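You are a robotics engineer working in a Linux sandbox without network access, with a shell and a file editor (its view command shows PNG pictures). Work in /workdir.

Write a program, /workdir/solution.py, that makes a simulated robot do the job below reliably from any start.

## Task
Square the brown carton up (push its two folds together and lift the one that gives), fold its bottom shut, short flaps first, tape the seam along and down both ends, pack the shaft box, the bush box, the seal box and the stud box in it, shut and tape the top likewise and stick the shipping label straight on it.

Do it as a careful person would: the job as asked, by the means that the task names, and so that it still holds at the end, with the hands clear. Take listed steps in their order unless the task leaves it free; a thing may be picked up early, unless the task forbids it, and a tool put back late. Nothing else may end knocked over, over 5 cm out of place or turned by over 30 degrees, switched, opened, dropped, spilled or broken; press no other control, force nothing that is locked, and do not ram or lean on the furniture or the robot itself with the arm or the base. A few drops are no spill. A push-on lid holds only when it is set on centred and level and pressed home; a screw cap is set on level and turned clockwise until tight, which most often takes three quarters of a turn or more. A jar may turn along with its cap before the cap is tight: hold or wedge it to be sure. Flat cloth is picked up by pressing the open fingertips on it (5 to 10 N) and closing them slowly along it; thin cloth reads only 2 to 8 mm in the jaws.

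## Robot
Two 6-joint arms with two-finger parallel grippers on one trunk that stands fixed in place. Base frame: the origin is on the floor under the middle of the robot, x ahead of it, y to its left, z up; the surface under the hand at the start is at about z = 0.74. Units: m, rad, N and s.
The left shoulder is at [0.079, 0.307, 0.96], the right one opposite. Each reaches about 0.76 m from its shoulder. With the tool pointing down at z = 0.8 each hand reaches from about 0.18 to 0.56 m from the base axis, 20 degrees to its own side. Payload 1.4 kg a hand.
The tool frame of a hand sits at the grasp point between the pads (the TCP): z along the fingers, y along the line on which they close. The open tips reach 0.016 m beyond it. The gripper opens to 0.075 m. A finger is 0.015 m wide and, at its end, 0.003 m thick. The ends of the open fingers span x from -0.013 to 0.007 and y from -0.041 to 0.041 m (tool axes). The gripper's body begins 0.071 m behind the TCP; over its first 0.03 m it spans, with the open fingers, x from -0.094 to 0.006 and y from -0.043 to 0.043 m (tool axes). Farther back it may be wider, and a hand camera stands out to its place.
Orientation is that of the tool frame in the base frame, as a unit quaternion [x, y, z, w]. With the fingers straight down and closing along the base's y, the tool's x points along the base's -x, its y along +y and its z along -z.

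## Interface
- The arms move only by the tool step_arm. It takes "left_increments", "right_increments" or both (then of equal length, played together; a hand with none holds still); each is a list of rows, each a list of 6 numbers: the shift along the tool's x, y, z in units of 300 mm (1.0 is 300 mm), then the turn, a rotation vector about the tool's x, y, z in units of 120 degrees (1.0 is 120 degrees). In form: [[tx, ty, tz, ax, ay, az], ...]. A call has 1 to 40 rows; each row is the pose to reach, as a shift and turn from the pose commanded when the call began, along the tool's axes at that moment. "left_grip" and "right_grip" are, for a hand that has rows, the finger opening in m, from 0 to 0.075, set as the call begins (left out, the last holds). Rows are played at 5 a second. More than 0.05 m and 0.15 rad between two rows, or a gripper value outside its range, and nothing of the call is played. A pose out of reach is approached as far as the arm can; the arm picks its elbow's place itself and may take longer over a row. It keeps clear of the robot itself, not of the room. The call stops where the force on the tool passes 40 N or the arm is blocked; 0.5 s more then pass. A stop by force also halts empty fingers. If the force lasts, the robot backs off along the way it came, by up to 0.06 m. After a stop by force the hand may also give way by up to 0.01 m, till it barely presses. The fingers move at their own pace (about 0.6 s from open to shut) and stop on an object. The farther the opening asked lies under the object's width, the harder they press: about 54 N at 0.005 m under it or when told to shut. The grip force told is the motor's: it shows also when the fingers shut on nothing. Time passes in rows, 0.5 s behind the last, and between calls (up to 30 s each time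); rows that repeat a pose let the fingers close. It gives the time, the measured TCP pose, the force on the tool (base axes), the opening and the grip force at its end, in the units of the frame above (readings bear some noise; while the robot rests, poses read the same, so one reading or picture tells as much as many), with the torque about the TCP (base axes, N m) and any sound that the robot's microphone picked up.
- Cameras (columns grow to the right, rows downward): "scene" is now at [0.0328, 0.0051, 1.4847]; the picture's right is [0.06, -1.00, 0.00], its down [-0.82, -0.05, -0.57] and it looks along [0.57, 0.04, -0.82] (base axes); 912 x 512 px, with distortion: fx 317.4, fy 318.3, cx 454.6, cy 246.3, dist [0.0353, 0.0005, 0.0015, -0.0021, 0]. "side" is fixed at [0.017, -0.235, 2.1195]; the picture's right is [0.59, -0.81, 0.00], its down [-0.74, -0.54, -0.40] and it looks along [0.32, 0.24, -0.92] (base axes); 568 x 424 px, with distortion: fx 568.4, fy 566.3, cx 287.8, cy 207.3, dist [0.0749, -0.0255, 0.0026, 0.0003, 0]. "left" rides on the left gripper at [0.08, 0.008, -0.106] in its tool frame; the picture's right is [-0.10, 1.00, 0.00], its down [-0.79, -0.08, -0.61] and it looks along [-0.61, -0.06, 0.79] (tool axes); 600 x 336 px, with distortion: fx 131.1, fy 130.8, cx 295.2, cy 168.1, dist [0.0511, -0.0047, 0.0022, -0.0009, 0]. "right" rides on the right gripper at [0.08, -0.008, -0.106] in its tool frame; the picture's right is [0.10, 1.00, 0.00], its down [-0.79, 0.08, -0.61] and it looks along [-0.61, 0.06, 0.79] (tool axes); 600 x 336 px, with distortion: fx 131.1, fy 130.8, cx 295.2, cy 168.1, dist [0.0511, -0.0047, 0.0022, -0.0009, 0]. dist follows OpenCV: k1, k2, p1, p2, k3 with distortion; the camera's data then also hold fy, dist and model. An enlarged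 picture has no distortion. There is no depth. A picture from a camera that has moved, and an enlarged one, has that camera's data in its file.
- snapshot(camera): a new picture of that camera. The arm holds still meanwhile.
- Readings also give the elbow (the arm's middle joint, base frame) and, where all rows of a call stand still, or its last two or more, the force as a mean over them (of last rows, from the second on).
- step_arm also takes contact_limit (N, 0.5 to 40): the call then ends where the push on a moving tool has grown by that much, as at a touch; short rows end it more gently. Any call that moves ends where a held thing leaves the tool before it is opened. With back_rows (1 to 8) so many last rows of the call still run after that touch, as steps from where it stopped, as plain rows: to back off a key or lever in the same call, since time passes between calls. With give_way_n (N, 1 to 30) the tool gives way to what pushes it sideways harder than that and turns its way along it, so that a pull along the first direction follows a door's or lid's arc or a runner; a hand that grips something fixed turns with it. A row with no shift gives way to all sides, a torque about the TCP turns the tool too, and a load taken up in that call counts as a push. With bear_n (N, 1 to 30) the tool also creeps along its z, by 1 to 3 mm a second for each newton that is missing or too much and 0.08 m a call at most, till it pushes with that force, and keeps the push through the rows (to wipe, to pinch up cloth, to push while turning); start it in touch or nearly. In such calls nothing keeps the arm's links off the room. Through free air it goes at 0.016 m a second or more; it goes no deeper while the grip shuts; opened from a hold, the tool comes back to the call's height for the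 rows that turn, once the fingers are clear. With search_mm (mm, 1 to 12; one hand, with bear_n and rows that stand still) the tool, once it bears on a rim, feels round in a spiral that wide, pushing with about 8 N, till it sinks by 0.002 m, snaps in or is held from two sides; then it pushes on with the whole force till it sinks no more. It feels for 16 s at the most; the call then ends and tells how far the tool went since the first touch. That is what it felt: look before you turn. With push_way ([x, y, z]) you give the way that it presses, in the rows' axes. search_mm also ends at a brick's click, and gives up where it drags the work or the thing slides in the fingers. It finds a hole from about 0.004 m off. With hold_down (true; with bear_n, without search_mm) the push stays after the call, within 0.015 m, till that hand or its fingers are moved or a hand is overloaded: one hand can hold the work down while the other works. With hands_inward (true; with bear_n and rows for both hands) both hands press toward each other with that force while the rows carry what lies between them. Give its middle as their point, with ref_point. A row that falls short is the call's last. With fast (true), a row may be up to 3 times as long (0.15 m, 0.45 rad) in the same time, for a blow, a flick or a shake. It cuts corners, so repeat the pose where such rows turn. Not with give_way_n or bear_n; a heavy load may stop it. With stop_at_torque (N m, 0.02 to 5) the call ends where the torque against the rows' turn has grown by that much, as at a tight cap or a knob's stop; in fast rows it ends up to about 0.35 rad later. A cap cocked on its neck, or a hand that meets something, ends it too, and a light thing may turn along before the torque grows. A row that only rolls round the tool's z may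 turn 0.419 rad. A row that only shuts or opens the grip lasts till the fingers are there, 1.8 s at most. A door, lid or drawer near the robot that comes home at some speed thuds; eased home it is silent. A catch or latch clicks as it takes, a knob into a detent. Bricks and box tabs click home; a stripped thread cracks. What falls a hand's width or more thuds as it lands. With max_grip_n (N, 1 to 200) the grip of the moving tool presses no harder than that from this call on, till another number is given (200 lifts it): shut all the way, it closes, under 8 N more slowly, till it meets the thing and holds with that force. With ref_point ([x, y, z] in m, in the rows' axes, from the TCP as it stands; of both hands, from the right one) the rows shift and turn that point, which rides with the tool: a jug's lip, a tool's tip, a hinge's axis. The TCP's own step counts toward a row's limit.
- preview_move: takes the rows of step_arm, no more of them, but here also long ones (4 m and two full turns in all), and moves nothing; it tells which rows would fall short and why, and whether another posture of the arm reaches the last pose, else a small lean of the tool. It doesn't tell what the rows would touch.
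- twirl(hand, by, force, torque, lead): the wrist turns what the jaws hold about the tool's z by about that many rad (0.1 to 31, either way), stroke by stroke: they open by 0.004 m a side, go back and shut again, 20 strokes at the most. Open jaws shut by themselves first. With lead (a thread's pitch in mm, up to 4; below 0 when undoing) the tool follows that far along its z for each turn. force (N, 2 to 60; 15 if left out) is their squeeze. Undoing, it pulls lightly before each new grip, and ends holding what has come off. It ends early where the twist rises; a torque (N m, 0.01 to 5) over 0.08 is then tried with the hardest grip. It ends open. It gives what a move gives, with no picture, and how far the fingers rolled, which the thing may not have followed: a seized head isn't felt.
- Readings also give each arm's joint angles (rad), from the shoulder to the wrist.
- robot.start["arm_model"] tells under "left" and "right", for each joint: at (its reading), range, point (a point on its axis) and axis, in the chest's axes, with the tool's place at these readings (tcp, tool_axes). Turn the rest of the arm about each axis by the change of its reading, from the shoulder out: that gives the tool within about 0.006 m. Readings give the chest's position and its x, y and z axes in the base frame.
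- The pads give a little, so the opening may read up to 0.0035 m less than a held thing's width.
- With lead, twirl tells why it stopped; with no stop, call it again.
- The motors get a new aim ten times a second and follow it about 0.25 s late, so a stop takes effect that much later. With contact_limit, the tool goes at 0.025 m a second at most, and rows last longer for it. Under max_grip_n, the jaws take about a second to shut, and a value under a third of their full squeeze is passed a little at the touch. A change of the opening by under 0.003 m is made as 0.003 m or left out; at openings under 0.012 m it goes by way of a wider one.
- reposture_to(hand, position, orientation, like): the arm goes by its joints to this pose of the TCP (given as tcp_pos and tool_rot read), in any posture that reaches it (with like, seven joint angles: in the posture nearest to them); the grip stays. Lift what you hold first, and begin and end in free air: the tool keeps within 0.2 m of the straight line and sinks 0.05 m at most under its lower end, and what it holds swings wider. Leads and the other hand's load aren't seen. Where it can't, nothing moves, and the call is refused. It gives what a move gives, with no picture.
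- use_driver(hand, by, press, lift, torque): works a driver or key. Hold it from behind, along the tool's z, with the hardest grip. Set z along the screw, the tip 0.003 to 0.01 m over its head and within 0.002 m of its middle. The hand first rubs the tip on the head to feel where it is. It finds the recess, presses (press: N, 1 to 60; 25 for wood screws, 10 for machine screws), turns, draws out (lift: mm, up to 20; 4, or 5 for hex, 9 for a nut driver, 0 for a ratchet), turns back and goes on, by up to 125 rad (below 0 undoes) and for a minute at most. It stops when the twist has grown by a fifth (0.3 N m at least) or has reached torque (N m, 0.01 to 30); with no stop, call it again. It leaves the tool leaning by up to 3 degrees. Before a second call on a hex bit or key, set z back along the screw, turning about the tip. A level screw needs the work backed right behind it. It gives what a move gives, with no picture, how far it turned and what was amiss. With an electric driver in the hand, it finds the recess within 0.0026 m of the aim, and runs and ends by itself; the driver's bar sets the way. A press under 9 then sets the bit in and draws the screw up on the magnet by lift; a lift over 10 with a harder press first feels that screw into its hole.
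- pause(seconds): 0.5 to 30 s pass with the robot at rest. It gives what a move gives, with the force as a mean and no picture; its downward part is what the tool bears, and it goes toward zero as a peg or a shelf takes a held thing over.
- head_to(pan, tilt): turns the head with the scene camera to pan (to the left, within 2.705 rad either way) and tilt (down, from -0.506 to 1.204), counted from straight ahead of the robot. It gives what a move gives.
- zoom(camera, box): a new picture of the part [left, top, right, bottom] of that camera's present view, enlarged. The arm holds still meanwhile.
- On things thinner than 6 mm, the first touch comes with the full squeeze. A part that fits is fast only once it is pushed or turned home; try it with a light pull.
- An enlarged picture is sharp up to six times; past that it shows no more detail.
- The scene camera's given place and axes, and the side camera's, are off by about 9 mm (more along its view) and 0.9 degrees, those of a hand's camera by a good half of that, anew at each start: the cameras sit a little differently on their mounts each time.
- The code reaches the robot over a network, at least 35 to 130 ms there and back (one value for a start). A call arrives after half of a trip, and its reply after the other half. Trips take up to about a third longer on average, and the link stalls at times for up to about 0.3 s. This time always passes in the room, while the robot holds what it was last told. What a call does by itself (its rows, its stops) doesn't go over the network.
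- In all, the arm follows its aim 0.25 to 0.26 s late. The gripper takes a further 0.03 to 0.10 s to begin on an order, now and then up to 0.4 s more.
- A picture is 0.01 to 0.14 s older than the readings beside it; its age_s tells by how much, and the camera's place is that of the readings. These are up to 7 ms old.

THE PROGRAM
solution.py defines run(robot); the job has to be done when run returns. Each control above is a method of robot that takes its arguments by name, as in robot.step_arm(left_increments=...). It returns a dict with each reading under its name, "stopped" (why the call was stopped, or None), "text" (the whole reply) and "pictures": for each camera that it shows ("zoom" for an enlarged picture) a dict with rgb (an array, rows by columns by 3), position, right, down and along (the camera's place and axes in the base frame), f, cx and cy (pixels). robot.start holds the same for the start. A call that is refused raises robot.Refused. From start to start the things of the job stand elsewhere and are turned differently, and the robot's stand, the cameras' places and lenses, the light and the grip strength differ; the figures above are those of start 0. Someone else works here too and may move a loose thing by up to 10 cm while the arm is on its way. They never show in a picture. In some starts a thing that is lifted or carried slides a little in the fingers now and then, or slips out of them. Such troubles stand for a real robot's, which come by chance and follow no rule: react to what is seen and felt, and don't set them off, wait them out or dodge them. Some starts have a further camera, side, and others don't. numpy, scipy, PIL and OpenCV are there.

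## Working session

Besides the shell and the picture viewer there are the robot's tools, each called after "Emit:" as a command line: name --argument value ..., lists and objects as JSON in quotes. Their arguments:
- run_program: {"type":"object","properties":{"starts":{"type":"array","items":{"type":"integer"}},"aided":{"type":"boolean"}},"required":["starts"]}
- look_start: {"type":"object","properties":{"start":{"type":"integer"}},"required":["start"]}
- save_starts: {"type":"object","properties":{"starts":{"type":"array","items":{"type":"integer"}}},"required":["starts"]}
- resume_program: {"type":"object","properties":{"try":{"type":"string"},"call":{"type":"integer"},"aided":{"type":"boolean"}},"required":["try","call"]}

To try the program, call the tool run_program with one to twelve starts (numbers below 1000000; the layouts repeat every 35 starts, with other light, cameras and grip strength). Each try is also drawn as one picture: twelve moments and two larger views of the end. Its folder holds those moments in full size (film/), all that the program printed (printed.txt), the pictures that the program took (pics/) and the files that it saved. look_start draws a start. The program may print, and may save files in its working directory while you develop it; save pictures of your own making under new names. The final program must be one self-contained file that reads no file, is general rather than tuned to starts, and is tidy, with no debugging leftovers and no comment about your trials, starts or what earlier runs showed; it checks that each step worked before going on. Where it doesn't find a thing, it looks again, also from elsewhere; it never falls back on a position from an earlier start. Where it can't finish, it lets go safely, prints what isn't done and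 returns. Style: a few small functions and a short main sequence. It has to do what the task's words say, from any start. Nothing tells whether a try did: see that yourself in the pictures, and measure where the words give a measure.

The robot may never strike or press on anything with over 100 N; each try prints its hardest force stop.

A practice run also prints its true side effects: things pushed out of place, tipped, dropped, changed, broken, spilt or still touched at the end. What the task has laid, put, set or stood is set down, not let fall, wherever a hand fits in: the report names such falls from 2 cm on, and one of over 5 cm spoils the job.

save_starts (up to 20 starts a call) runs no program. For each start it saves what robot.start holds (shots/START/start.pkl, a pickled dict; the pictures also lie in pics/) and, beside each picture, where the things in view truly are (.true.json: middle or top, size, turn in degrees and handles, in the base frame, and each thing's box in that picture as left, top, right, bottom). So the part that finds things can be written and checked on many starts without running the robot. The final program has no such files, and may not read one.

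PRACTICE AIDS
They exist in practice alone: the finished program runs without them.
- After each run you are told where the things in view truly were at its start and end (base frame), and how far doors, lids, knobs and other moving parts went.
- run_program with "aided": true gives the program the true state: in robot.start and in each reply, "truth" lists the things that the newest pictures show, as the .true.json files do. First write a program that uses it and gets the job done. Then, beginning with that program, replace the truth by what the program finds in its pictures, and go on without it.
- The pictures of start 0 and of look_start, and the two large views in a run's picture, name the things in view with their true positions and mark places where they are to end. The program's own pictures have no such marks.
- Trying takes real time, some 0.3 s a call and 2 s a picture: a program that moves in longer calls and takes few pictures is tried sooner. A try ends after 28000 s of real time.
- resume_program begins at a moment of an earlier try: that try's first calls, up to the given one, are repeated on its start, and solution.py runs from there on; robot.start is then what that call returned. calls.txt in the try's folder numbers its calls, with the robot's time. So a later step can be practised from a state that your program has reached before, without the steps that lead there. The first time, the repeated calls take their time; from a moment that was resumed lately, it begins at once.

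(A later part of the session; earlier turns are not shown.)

```bash
cd /workdir && sed -n 561,1060p src/e_job.py
```

```text
            return note(rig, 'carton', C, end + ' ajar')
        if tries < 3:
            bend_long_flaps(rig, C, end, {'left': angles['far'], 'right': angles['near']})
    raise Trouble('the long flaps would not stay down')


# ---------------------------------------------------------------- taping

def gun_on(C, end, along, up, tilt):
    """The right hand's pose with the roller's middle at this place on the seam's plane."""
    R = turn(X, tilt) @ np.column_stack([-Z, -Y, -X])
    return C @ pose([0, along, CREASE[end] + 0.0035 + up] - R @ ROLLER, R) @ TAPING_GRASP


def press_on(C, end, across, along, R, up=0.0):
    return C @ tip([across, along, CREASE[end] + 0.0035 + up], R)


# The fingertips grip only while they stand within some 40 degrees of square to the card.
FIRST_HOLD = (0, 0.088, aim(-90, 34))
STROKE = ((-0.165, -0.06, -3), (-0.162, 0.035, -3), (0, 0.012, -25), (0.12, 0.012, -48), (0.152, 0.018, -48),
          (0.137, -0.065, -48), (0.15, -0.06, -20))


def side_hold(rig, C, end):
    """The room that the left hand has while the gun goes down the left end, and how it best holds the carton then."""
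    def room(hold):
        left = arm_balls('left', joints('left', press_on(C, end, *hold)), hand_balls(0))
        return min(0.015, clearance(left, [], arm)[0] - 0.028, clearance(left, [], gun)[0]) - 0.07 * hold[1]

    q = np.array([joints('right', gun_on(C, end, *at)) for at in STROKE[2:]])
    arm, gun = (arm_balls('right', q, balls).reshape(-1, 4) for balls in (hand_balls(0.022), balls_of('gun', np.linalg.inv(TAPING_GRASP))))
    holds = [(0.06, along, aim(*angles)) for along in (0, 0.04, 0.08)
             for angles in ((-90, 25, -22), (-90, 15, -28), (-110, 28, -18), (-135, 33, -8), (-160, 34, 0))]
    holds = [hold for hold in holds if rig.rate('left', [press_on(C, end, *hold, up) for up in (0, 0.05)], ('carton', *BOXES)) > 0.01]
    return max(((room(hold), hold) for hold in holds), key=lambda pair: pair[0], default=(-1, None))


def taping_place(rig, end, station):
    def score(C):
        ignore = ('carton', 'table', 'gun') + tuple(BOXES)
        hold = press_on(C, end, *FIRST_HOLD)
        spare = min(0.025, standing_room(rig, C, 0.1),
                    rig.rate('right', [gun_on(C, end, *at) for at in STROKE], ignore, 0.022, balls_of('gun', np.linalg.inv(TAPING_GRASP))),
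                    0.2 * swing_poses(C, C, end)[0], rig.rate('left', [pushing('left', hold, -14 * Z), moved(hold, 0.085 * Z)], ignore, 0.055),
                    *(rig.rate(hand, [long_flap(C, end, hand, SIGN[hand], *at) for at in ((0, 0.035), (35, 0.05), (88,))], ignore) for hand in HANDS))
        return spare if spare < 0 else min(spare, side_hold(rig, C, end)[0]) + 0.1 * spare + 0.002 * (1 - gap(C, station)[1])

    return best(spots(np.arange(0.36, 0.52, 0.03), np.arange(-0.09, 0.07, 0.03), (45, 53, 60, 67)), score, -0.005)


def hold_down(rig, C, end, hold, stages, push):
    """Presses on the top with both left fingers, through stages of height and opening."""
    rig.travel('left', press_on(C, end, *hold, stages[0][0]), stages[0][1])
    for up, opening in stages[1:]:
        rig.track({'left': press_on(C, end, *hold, up)}, cap=12, grip={'left': opening})
    rig.move({'left': pushing('left', press_on(C, end, *hold, 0.003), C[:3, :3] @ push)}, 0.01)
    log('hold', tip_of(rig.at('left'))[2] - C[2, 3] - CREASE[end] - 0.0035, rig.force('left'), flaps(truth(rig)))


class Stroke:
    """The roller's run over the carton; what it touches and what the camera sees tell how far off the readings are."""

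    def __init__(self, rig, C, end):
        self.rig, self.C, self.end = rig, C, end
        self.error, self.doubt = np.zeros(3), 0.015 ** 2 * np.eye(3)
        self.sag, self.pull = np.zeros(6), np.zeros(3)

    def seam(self):
        return moved(self.C, (CREASE[self.end] + 0.0035) * Z)

    def place(self):
        """Where the roller's middle is, across, along and above the seam."""
        return put(np.linalg.inv(self.seam()), put(self.rig.at('right') @ np.linalg.inv(TAPING_GRASP), ROLLER) + self.error)

    def learn(self, ways, point):
        """Takes in that the roller's middle lies level with the point in each of these ways."""
        ways = np.atleast_2d(ways)
        self.doubt += 0.004 ** 2 * np.eye(3)
        gain = self.doubt @ ways.T @ np.linalg.inv(ways @ self.doubt @ ways.T + 0.002 ** 2 * np.eye(len(ways)))
        self.error += gain @ ways @ (point - put(self.seam(), self.place()))
        self.doubt -= gain @ ways @ self.doubt

    def sight(self):
        found = find_roller(self.rig, put(self.seam(), self.place()))
        if found is not None:
            self.learn(*found)

    def roll(self, along, up, tilt, push=(0, 0), tries=1, step=0.01):
        """Runs the roller to this place, pushing along and up with these forces and pulling as the tape asks."""
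        free, R = np.r_[0, push] == 0, self.C[:3, :3]
        T = moved(gun_on(self.C, self.end, along, up, tilt), -self.error)
        gun, q = T @ np.linalg.inv(TAPING_GRASP), joints('right', T)
        J = R.T @ jacobian('right', q, put(gun, ROLLER))
        for _ in range(tries):
            self.pull *= free
            lead = J.T @ (self.pull + np.r_[0, push]) / STIFFNESS + lead_for('right', T, 4.5 * Z, put(gun, [0.03, 0, 0.029]))
            self.rig.insist({'right': tool('right', q + lead + self.sag)}, step)
            miss = free * ([0, along, up] - self.place())
            self.pull = np.clip(self.pull + 0.7 * np.linalg.solve(J / STIFFNESS @ J.T, miss), -9, 9)
            log('roll', (along, up, tilt), push, roller_report(self.rig, self.C, self.end), 'est', (self.place() * 1000).round(), 'pull', self.pull.round(1), self.rig.heard[-12:])
            if np.linalg.norm(miss) < 0.004:
                break
        return T

    def settle(self, *at):
        """Goes to a place in free air and learns how far the arm sags there."""
        T = self.roll(*at, step=0.02)
        self.sag += 0.8 * (joints('right', T) - joints('right', self.rig.at('right')))
        self.pull = np.zeros(3)

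    def touch(self, along, up, tilt, push):
        """Bears on the carton and learns where its face is."""
        self.roll(along, up, tilt, push)
        k = 1 if push[0] else 2
        if abs(self.place()[k] - (along, up)[k - 1]) > 0.028:
            raise Trouble('the roller missed the carton')
        self.doubt += 0.008 ** 2 * np.outer(self.C[:3, k], self.C[:3, k])
        self.learn(self.C[:3, k], put(self.seam(), [0, along, up]))
        self.roll(along, self.place()[2] if k == 1 else up, tilt, push)


WALL = LENGTH + 0.0145   # where the roller's middle is as it bears on an end wall


def bring_gun(rig, end):
    """Holds the long flaps down with the left hand and brings the gun over the carton's right end."""
    take_gun(rig, TAPING_GRASP)
    C = find_carton(rig, end + ' ajar')
    hold_down(rig, C, end, FIRST_HOLD, ((0.085, 0.075), (0.048, 0.075), (0.036, 0.062), (0.025, 0.053), (0.014, 0.048), (0.005, 0.042)), [0, -3, -14])
    C = find_carton(rig, end + ' shut')
    rig.travel('right', gun_on(C, end, -0.15, 0.05, -3), step=0.035)
    return Stroke(rig, C, end)


def tape_right_end(stroke):
    stroke.settle(-0.16, 0.03, -3)
    stroke.sight()
    stroke.roll(-0.163, -0.064, -3, tries=2, step=0.02)
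    stroke.touch(-WALL, -0.064, -3, (7, 0))
    for up in (-0.04, -0.016):
        stroke.roll(-WALL, up, -3, (7, 0))
    stroke.roll(-WALL, 0.028, -3, tries=3)
    stroke.sight()
    stroke.roll(-0.109, 0.028, -3, tries=4)


def tape_seam(rig, stroke):
    stroke.touch(-0.109, 0.0125, -3, (0, -7))
    stroke.sight()
    for along, tilt in ((-0.08, -6), (-0.05, -10), (-0.02, -15)):
        stroke.roll(along, 0.0125, tilt, (0, -7))
    rig.shift(left=0.05 * Z)
    hold_down(rig, stroke.C, stroke.end, side_hold(rig, stroke.C, stroke.end)[1], ((0.04, 0), (0.01, 0)), [0, 2, -13])
    stroke.C = find_carton(rig, stroke.end + ' shut')
    for along, tilt in ((0.02, -28), (0.05, -40), (0.08, -48)):
        stroke.sight()
        stroke.roll(along, 0.0125, tilt, (0, -7))
    stroke.touch(0.09, 0.0125, -48, (0, -7))
    stroke.sight()
    stroke.roll(0.113, 0.0125, -48, (0, -7), tries=2)


def tape_left_end(rig, stroke):
    """Rolls down the left end and tips the gun until its blade is heard to cut."""
    stroke.roll(0.152, 0.018, -48, tries=3)
    stroke.roll(0.15, -0.013, -48, tries=3)
    stroke.touch(WALL, -0.013, -48, (-7, 0))
    rig.heard = ''
    stroke.roll(WALL, -0.04, -48, (-7, 0), tries=2)
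    for tilt, force in ((-20, 5), (-14, 8), (-8, 9)):
        stroke.roll(WALL, -0.064, -48, (-7, 0), tries=2)
        stroke.roll(WALL, -0.064, tilt, (-force, 0))
        if 'snap' in rig.heard:
            return
    log('NOT CUT')


def tape(rig, end):
    """Lays one strip up the right end, along the seam and down the left end, and cuts it."""
    stroke, rig.heard = persist(rig, lambda: bring_gun(rig, end)), ''
    tape_right_end(stroke)
    tape_seam(rig, stroke)
    log('seam', rig.heard.count('rip'), rig.heard.count('snap'))
    tape_left_end(rig, stroke)
    stroke.pull = np.zeros(3)
    stroke.roll(0.15, -0.06, -25, step=0.015)
    rig.shift(left=0.05 * Z)
    rig.retire('left')
    stroke.roll(0.165, -0.055, -25, step=0.015)
    stroke.roll(0.17, 0.04, -35, step=0.02)
    log('taped', rig.heard.count('rip'), rig.heard.count('snap'), flaps(truth(rig)), tape_shot(rig, stroke.C, end))
    find_carton(rig, end + ' shut')
    park_gun(rig)


def slide_shut(rig, end, goal, serves):
    """Slides the taped carton toward the goal until its place serves."""
    for tries in range(5):
        C = find_carton(rig, end + ' shut')
        if serves(C, tries):
            return
        feet = outline(pose(), [-WIDTH, -LENGTH], [WIDTH, LENGTH])
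        drag(rig, C, goal, CREASE[end] + 0.003, (0.1, -0.1), feet, 6 if end == 'top' else 1.5, 0.5 + 0.1 * tries)
    raise Trouble('the carton could not be slid into place')


def upend(rig):
    """Brings the carton, taped at the bottom, back to the station and stands it upright."""
    goal = rig.places['station']
    slide_shut(rig, 'bottom', goal, lambda C, tries: turn_plan(rig, 2, C, goal)[0] > 0.002 - 0.004 * tries ** 2 or near(C, goal, 0.012, 4))
    turn_over(rig, 2, 'bottom shut', 'tipped')
    turn_over(rig, 3, 'tipped', 'top open')


# ---------------------------------------------------------------- the boxes

def box_grasp(name, azimuth, lean, along=0.0):
    return pose([along, 0, max(0.021, BOXES[name][2] - 0.016)], aim(azimuth, lean))


def work_space(rig):
    """The blocks that the carton will sweep and the balls of the left hand, as far as they come near the table."""
    F, S, A, B, T = (rig.places[name] for name in ('carton', 'squaring', 'station', 'bench', 'bottom taping'))
    blocks = [block(between(F, S, s), [-0.145, -0.3, 0], [0.145, 0.135, 0.2]) for s in (0, 0.5, 1)]
    blocks += [block(between(C, T, s), [-0.115, -0.15, 0], [0.115, 0.15, 0.2]) for s in (0, 0.5, 1) for C in (A, B)]
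    blocks += [block(S, [-0.145, 0, 0], [0.145, 0.19, 0.2]), block(A, [-0.16, -0.15, 0], [0.16, 0.15, 0.2]),
               block(B, [0, -0.3, 0], [0.45, 0.17, 0.2])]
    poses = [at_fold(S, 'left', LEFT_FOLD + out * Y, lean) for out in (0, 0.03) for lean in (45, 62)]
    for number, start in ((1, S), (2, A), (3, A)):
        roll = turn_plan(rig, number, start, A, tuple(BOXES))[1].get('left', -60)
        poses += [clamp(C, 'left', p, a + roll, out) for C, p, a in quarter_turn(number, start, A) for out in (0, 0.03)]
    balls = arm_balls('left', np.array([joints('left', T) for T in poses]), hand_balls(0.04)).reshape(-1, 4) + [0, 0, 0, 0.018]
    return blocks, balls[balls[:, 2] - balls[:, 3] < TABLE + 0.05]


def stands_clear(name, place, space):
    return clearance(balls_of(name, place)[None], *space)[0]


def box_grasps(rig, name, place, leans=(0, 15, -15, 30, 45), along=0.0, least=0.003):
    """Those of the grasps with these leans that the arm can make at this place of the box, the best first."""
    grasps = [pose(R=turn(Z, flip)) @ box_grasp(name, 0, lean, along) for lean in leans for flip in (0, 180)]
    opening = min(0.075, BOXES[name][1] + 0.03)
    rated = [(rig.rate('left', [moved(place @ G, up * Z) for up in (0.005, 0.065)], (name,), opening), G) for G in grasps]
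    return [G for spare, G in sorted(rated, key=lambda pair: -min(pair[0], 0.008)) if spare > least]


def packing_grasps(rig, name, place, least=0.003):
    return box_grasps(rig, name, place, PACKING[name][2:3], PACKING[name][3], least)


def is_free(rig, name, place, room):
    balls = balls_of(name, moved(place, 0.005 * Z))
    return on_table(rig, balls) > min(0.02, on_table(rig, balls_of(name, rig.places[name]))) and clearance(balls[None], rig.obstacles((name, 'table')))[0] > room


def carry_box(rig, name, space):
    """Takes a box to the nearest free place outside the space, if possible lying so that it can be packed from there."""
    B = rig.places[name]
    grasps = box_grasps(rig, name, B)
    places = spots(np.arange(0.2, 0.66, 0.025), np.arange(0.25, 0.74, 0.025), (0, -30, 30, -60, -90)) if grasps else []
    places = sorted((T for T in places if stands_clear(name, T, space) > 0.004), key=lambda T: gap(T, B)[0])
    for ready in (True, False):
        for place in places:
            if is_free(rig, name, place, 0.022) and (not ready or packing_grasps(rig, name, place, 0.007)):
                for G in grasps:
                    P = place @ pose(R=turn(Z, 180 * (G[0, 0] > 0)))
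                    if rig.rate('left', [moved(P @ G, up * Z) for up in (0.005, 0.065)], (name,), 0.075) > 0.004:
                        if pick(rig, 'left', name, G, BOXES[name][1], 15):
                            set_down(rig, 'left', name, G, P)
                        return True
    return False


def slide_box(rig, name, place, T):
    """Slides a box to the place with the fingertips, whose pose is T, on its top."""
    end = place @ np.linalg.inv(rig.places[name]) @ T
    rig.travel('left', moved(T, 0.025 * Z), 0)
    rig.track({'left': moved(T, 0.012 * Z)}, cap=3, tries=2)
    rig.lead['left'] = np.zeros(6)
    rig.move({'left': [T, pushing('left', T, -6 * Z)]}, 0.01)
    log('slide', (tip_of(end) - tip_of(T)), tip_of(T), T[:3, 2])
    for share in (0.2, 0.45, 0.7, 1, 1):
        rig.track({'left': rig.level('left', between(T, end, share))}, cap=5, step=0.012, push={'left': 2 * unit(tip_of(end) - tip_of(T)) - 6 * Z})
    rig.shift(left=0.05 * Z)


def pull_box(rig, name, space):
    """Slides a box that the jaws cannot take to where they can, or else out of the space."""
    B = rig.places[name]
    away = unit((B[:3, 3] - shoulder('left')) * [1, 1, 0])
    azimuth = np.degrees(np.arctan2(away[1], away[0]))
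    edge = (0.013 - np.array(BOXES[name]) / 2) * np.clip(2 * away @ B[:3, :3], -1, 1)
    touches = [tip(put(B, share * edge + BOXES[name][2] * Z) + 0.005 * away * (roll == 0), aim(azimuth + skew, lean, roll=roll))
               for share in (0, 0.5, 1) for roll in (0, 90, -90) for skew in (0, -25, 25) for lean in (15, 25, 31, 37, 0, -12)]
    T = best(touches, lambda T: min(0.008, rig.rate('left', [moved(T, up * Z) for up in (0.005, 0.025)], (name,))), -1)
    places = [moved(B, -distance * turn(Z, way) @ away) for distance in (0.04, 0.07, 0.1, 0.14) for way in (0, -25, 25, -50, 50, -75, 75, -100, 100, -140, 140, 180)]
    places = [P for P in places if rig.rate('left', moved(T, 0.01 * Z), (name,)) > -0.004 and all(is_free(rig, name, between(B, P, s), 0.012 * s - 0.004) for s in (0.3, 0.6, 1))
              and rig.rate('left', moved(P @ np.linalg.inv(B) @ T, 0.01 * Z), (name,)) > 0.004]
    for serves in (lambda P: stands_clear(name, P, space) > 0.01 and packing_grasps(rig, name, P, 0.008),
                   lambda P: box_grasps(rig, name, P, least=0.008) and not box_grasps(rig, name, B),
                   lambda P: stands_clear(name, P, space) > 0.015 > stands_clear(name, B, space)):
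        place = next(filter(serves, places), None)
        if place is not None:
            slide_box(rig, name, place, T)
            return True
    return False


def shift_box(rig, name, space):
    """Moves a box out of the space and within reach, or else a neighbour that hinders this."""
    if carry_box(rig, name, space) or pull_box(rig, name, space):
        return
    B = rig.places[name]
    around = space[0] + [block(flat(*B[:2, 3], 0), [-0.19, -0.1, 0], [0.1, 0.1, 0.1])], space[1]
    neighbours = [other for other in BOXES if other != name and other in rig.blocks and stands_clear(other, rig.places[other], (around[0][-1:], None)) < 0]
    if not any(way(rig, other, around) for way in (carry_box, pull_box) for other in neighbours):
        raise Trouble(f'the {name} cannot be moved')


def clear_boxes(rig, zone, space):
    """Moves the boxes that stand in the zone to outside the space."""
    for _ in range(9):
        in_the_way = [name for name in BOXES if stands_clear(name, find(rig, name), zone) < -0.004]
        if not in_the_way:
            return
        name = min(in_the_way, key=lambda name: (not box_grasps(rig, name, rig.places[name]), -BOXES[name][2]))
        persist(rig, lambda: shift_box(rig, name, space))
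    raise Trouble('the boxes could not be moved out of the way')


def place_flat(rig):
    """Slides the flat carton to where it can be squared, and moves the boxes out of the way."""
    goal = rig.places['squaring'] @ pose(-RUN_UP)
    least = min(0.004, rate_squaring(rig, rig.places['squaring'], rig.places['station']) - 0.001)
    for tries in range(4):
        C, space = find_tube(rig)[0], work_space(rig)
        if gap(C, goal)[0] < 0.025 + 0.005 * tries and rate_squaring(rig, C @ pose(RUN_UP), rig.places['station']) > least - 0.003 * tries ** 2:
            clear_boxes(rig, space, space)
            return find_tube(rig)[0]
        clear_boxes(rig, (space[0][:3], None), space)
        drag(rig, C, goal, 0.01, (0.04, -0.2), [[0, 0.04, 0], [0, -0.2, 0]], 1.5, 0.45 + 0.1 * tries)
        rig.retire('right')
    raise Trouble('the flat carton could not be slid into place')


# For each box: its place across and along the carton, the hand's lean and where along the box it grips.
PACKING = {'shaft box': (0.035, -0.062, 32, -0.004), 'bush box': (-0.036, -0.074, 32, -0.012),
           'seal box': (0.035, 0.022, -8, 0.006), 'stud box': (-0.036, 0.012, -5, 0.014)}


def take_box(rig, name):
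    for _ in range(6):
        grasps = packing_grasps(rig, name, find(rig, name))
        if not grasps:
            shift_box(rig, name, ([block(rig.places['carton'], [-0.11, -0.3, 0], [0.11, 0.16, 0.2])], None))
        elif pick(rig, 'left', name, grasps[0], BOXES[name][1], 15):
            return
    raise Trouble(f'the {name} could not be taken')


def inside(C, name, x, y, z, side, pitch=0):
    """The left hand that holds a box at this place in the carton, tilted across and along it."""
    return C @ pose([x, y, z], turn(Y, -side) @ turn(X, -pitch) @ turn(Z, -90)) @ box_grasp(name, 0, *PACKING[name][2:])


def pack(rig, name):
    """Lowers the box into the carton, tilted as far as the arm's reach asks for."""
    across, along, lean, _ = PACKING[name]
    rig.retire('right')
    C = on_bench(rig, 'top')
    take_box(rig, name)
    above, pitch = (along + 0.01, 0) if lean > 0 else (along - 0.01, 20)

    def tilted(x, y, z, pitch=0):
        return best([inside(C, name, x, y, z, side, pitch) for side in (0, 8, 15, 22)], lambda T: min(0.2, margin('left', T)), -0.1)

    way = [tilted(0, above, 0.215, pitch), tilted(0, above, 0.14, pitch / 2), tilted(across / 3, above, 0.075), tilted(across, above, 0.045)]
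    rig.travel('left', way[0], step=0.03)
    rig.track({'left': way + [tilted(across, along, 0.018)]}, cap=6)
    rig.move({'left': moved(rig.told['left'], -0.013 * Z)}, 0.006)
    release(rig, 'left', name, C @ flat(across, along, -90, 0.007), 0.012)
    del rig.blocks[name]
    rig.insist({'left': [tilted(across, along, 0.05)] + way[2::-1]}, 0.025)
    find_packed(rig, C, name)


# ---------------------------------------------------------------- the label

def label_grasp(pitch, skew, roll, along=-0.042, up=0.0):
    """The jaws above and below the label's free end, in the label's frame."""
    return tip([along, 0, up], turn(Y, pitch) @ turn(Z, skew) @ aim(0, 90, roll=roll))


def under_label(pitch, skew, roll):
    """The open jaws with the lower fingertip under the label's free end."""
    p = np.radians(pitch)
    return label_grasp(pitch, skew, roll, -0.042 + 0.02 * np.sin(p), 0.02 * np.cos(p) - 0.015 * np.tan(p) - 0.006)


def label_places(C):
    return [C @ flat(side * 0.045, 0, way, CREASE['top'] + 0.0035) for side in (-1, 1) for way in (90, -90)]


def label_plan(rig, places):
    """Cost, pitch, skew and roll for taking the label, and its place, the pitch and the left hand's aim for sticking it."""
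    plans = [(999,)]
    for skew in range(-45, 46, 15):
        for roll in (90, -90):
            def reaches(pitch):
                T = rig.places['label'] @ under_label(pitch, skew, roll)
                return rig.rate('right', [T, backed(T, 0.035), moved(T, 0.06 * Z)], ('feeder',), 0.04) > 0.005

            pitch = next(filter(reaches, range(10, 56, 5)), None)
            for P in places if pitch else ():
                for slope in (30, 40):
                    T = P @ label_grasp(slope, skew, roll, up=0.008)
                    if rig.rate('right', [T, moved(T, 0.07 * Z), moved(T, -0.04 * P[:3, 0])], ('carton',), 0.01) > 0.008:
                        right = arm_balls('right', joints('right', T), hand_balls(0))[0]
                        for R in (aim(azimuth, lean) for azimuth in (-40, -70, -10) for lean in (25, 45)):
                            presses = [tip(put(P, [x, 0, 0.02]), R) for x in (0.045, 0.01, -0.045)]
                            balls = arm_balls('left', np.array([joints('left', press) for press in presses[:2]]), hand_balls(0))
                            if rig.rate('left', presses, ('carton',)) > 0.008 and clearance(balls, [], right).min() > 0.015:
                                plans.append((max(pitch, 20) + 0.2 * abs(skew) + 0.3 * slope, pitch, skew, roll, P, slope, R))
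                                break
    plans.sort(key=lambda plan: plan[0])
    return next(plan for plan in plans if len(plan) == 1 or rig.allows('right', backed(rig.places['label'] @ under_label(*plan[1:4]), 0.04)))


def take_label(rig, pitch, skew, roll):
    F = find_label(rig)
    T = F @ under_label(pitch, skew, roll)
    feeder = rig.blocks['feeder']
    rig.blocks['feeder'] = [block(F, [-0.03, -0.06, -0.075], [0.085, 0.06, 0])]
    rig.travel('right', backed(T, 0.04), 0.04)
    rig.track({'right': [backed(T, 0.03), T]}, cap=3, step=0.008)
    p = np.radians(pitch)
    T = moved(rig.told['right'], 0.015 * np.tan(p) * Z)
    rig.move({'right': T}, 0.008)
    rig.move({'right': moved(T, -0.02 * np.sin(p) * F[:3, 0])}, 0.005, grip={'right': 0}, wait=5, max_grip_n=30)
    rig.move({'right': moved(rig.told['right'], 0.1 * Z)}, 0.012)
    rig.blocks['feeder'] = feeder


def press_label(rig, P, R, places):
    """Presses the label on with the left fingertip, spot by spot; the fingertip stays on the last."""
    rows = []
    for x in places:
        T = tip(put(P, [x, 0, 0]), R)
        rows += [moved(T, 0.015 * Z), T, pushing('left', T, -6 * Z), pushing('left', T, -6.1 * Z), T, moved(T, 0.015 * Z)]
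    rig.move({'left': rows[:-2]}, 0.012)


def stick_label(rig, places=None):
    cost, pitch, skew, roll, P, slope, R = label_plan(rig, places or label_places(find_carton(rig, 'top shut')))
    log('label plan', cost, pitch, skew, roll, P[:3, 3], yaw_of(P), slope)
    take_label(rig, pitch, skew, roll)
    aimed = P
    rig.load['right'] = np.array([[0, 0, 0.04, 0.035]])
    rig.travel('right', P @ label_grasp(slope, skew, roll, up=0.09), step=0.025)
    rig.load['right'] = NOTHING
    for _ in range(4):
        rig.track({'right': [aimed @ label_grasp(slope, skew, roll, up=up) for up in (0.05, 0.012)]}, cap=3, step=0.01)
        lies = find_held_label(rig, P)
        log('label lies', lies[:2, 3] - P[:2, 3], wrap(yaw_of(lies) - yaw_of(P)))
        if gap(lies, P)[0] < 0.005 and gap(lies, P)[1] < 0.025:
            break
        aimed = P @ np.linalg.inv(lies) @ aimed
        rig.move({'right': moved(rig.told['right'], 0.04 * Z)})
    rig.travel('left', tip(put(P, [0.045, 0, 0.03]), R), 0)
    press_label(rig, lies, R, (0.045, 0.025, 0.008))
    rig.grip('right', 0.012)
    rig.move({'right': [moved(rig.told['right'], 0.004 * Z - 0.04 * P[:3, 0]), moved(rig.told['right'], 0.05 * Z - 0.06 * P[:3, 0])]}, 0.008)
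    rig.retire('right')
    rig.shift(left=0.015 * Z)
    press_label(rig, lies, R, (-0.012, -0.03, -0.047))
    rig.shift(left=0.05 * Z)
    rig.retire('left')
    lies = find_held_label(rig, P)
    log('label ends', lies[:2, 3] - P[:2, 3], wrap(yaw_of(lies) - yaw_of(P)))


STEPS = (
    ('looking over the table', survey),
    ('readying the tape gun', ready_gun),
    ('clearing the table', lambda rig: (choose_places(rig), place_flat(rig))),
    ('squaring the carton', square_up),
    ('turning it bottom up', lambda rig: turn_over(rig, 1, 'lying', 'bottom open')),
    ('folding the short bottom flaps', lambda rig: fold_short_flaps(rig, 'bottom')),
    ('folding the long bottom flaps', lambda rig: fold_long_flaps(rig, 'bottom')),
    ('taping the bottom', lambda rig: tape(rig, 'bottom')),
    ('turning it upright', upend),
    *((f'packing the {name}', lambda rig, name=name: persist(rig, lambda: pack(rig, name))) for name in BOXES),
    ('folding the short top flaps', lambda rig: fold_short_flaps(rig, 'top')),
    ('folding the long top flaps', lambda rig: fold_long_flaps(rig, 'top')),
    ('taping the top', lambda rig: tape(rig, 'top')),
    ('putting the tape gun back', return_gun),
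    ('sticking the label on', stick_label),
)
```

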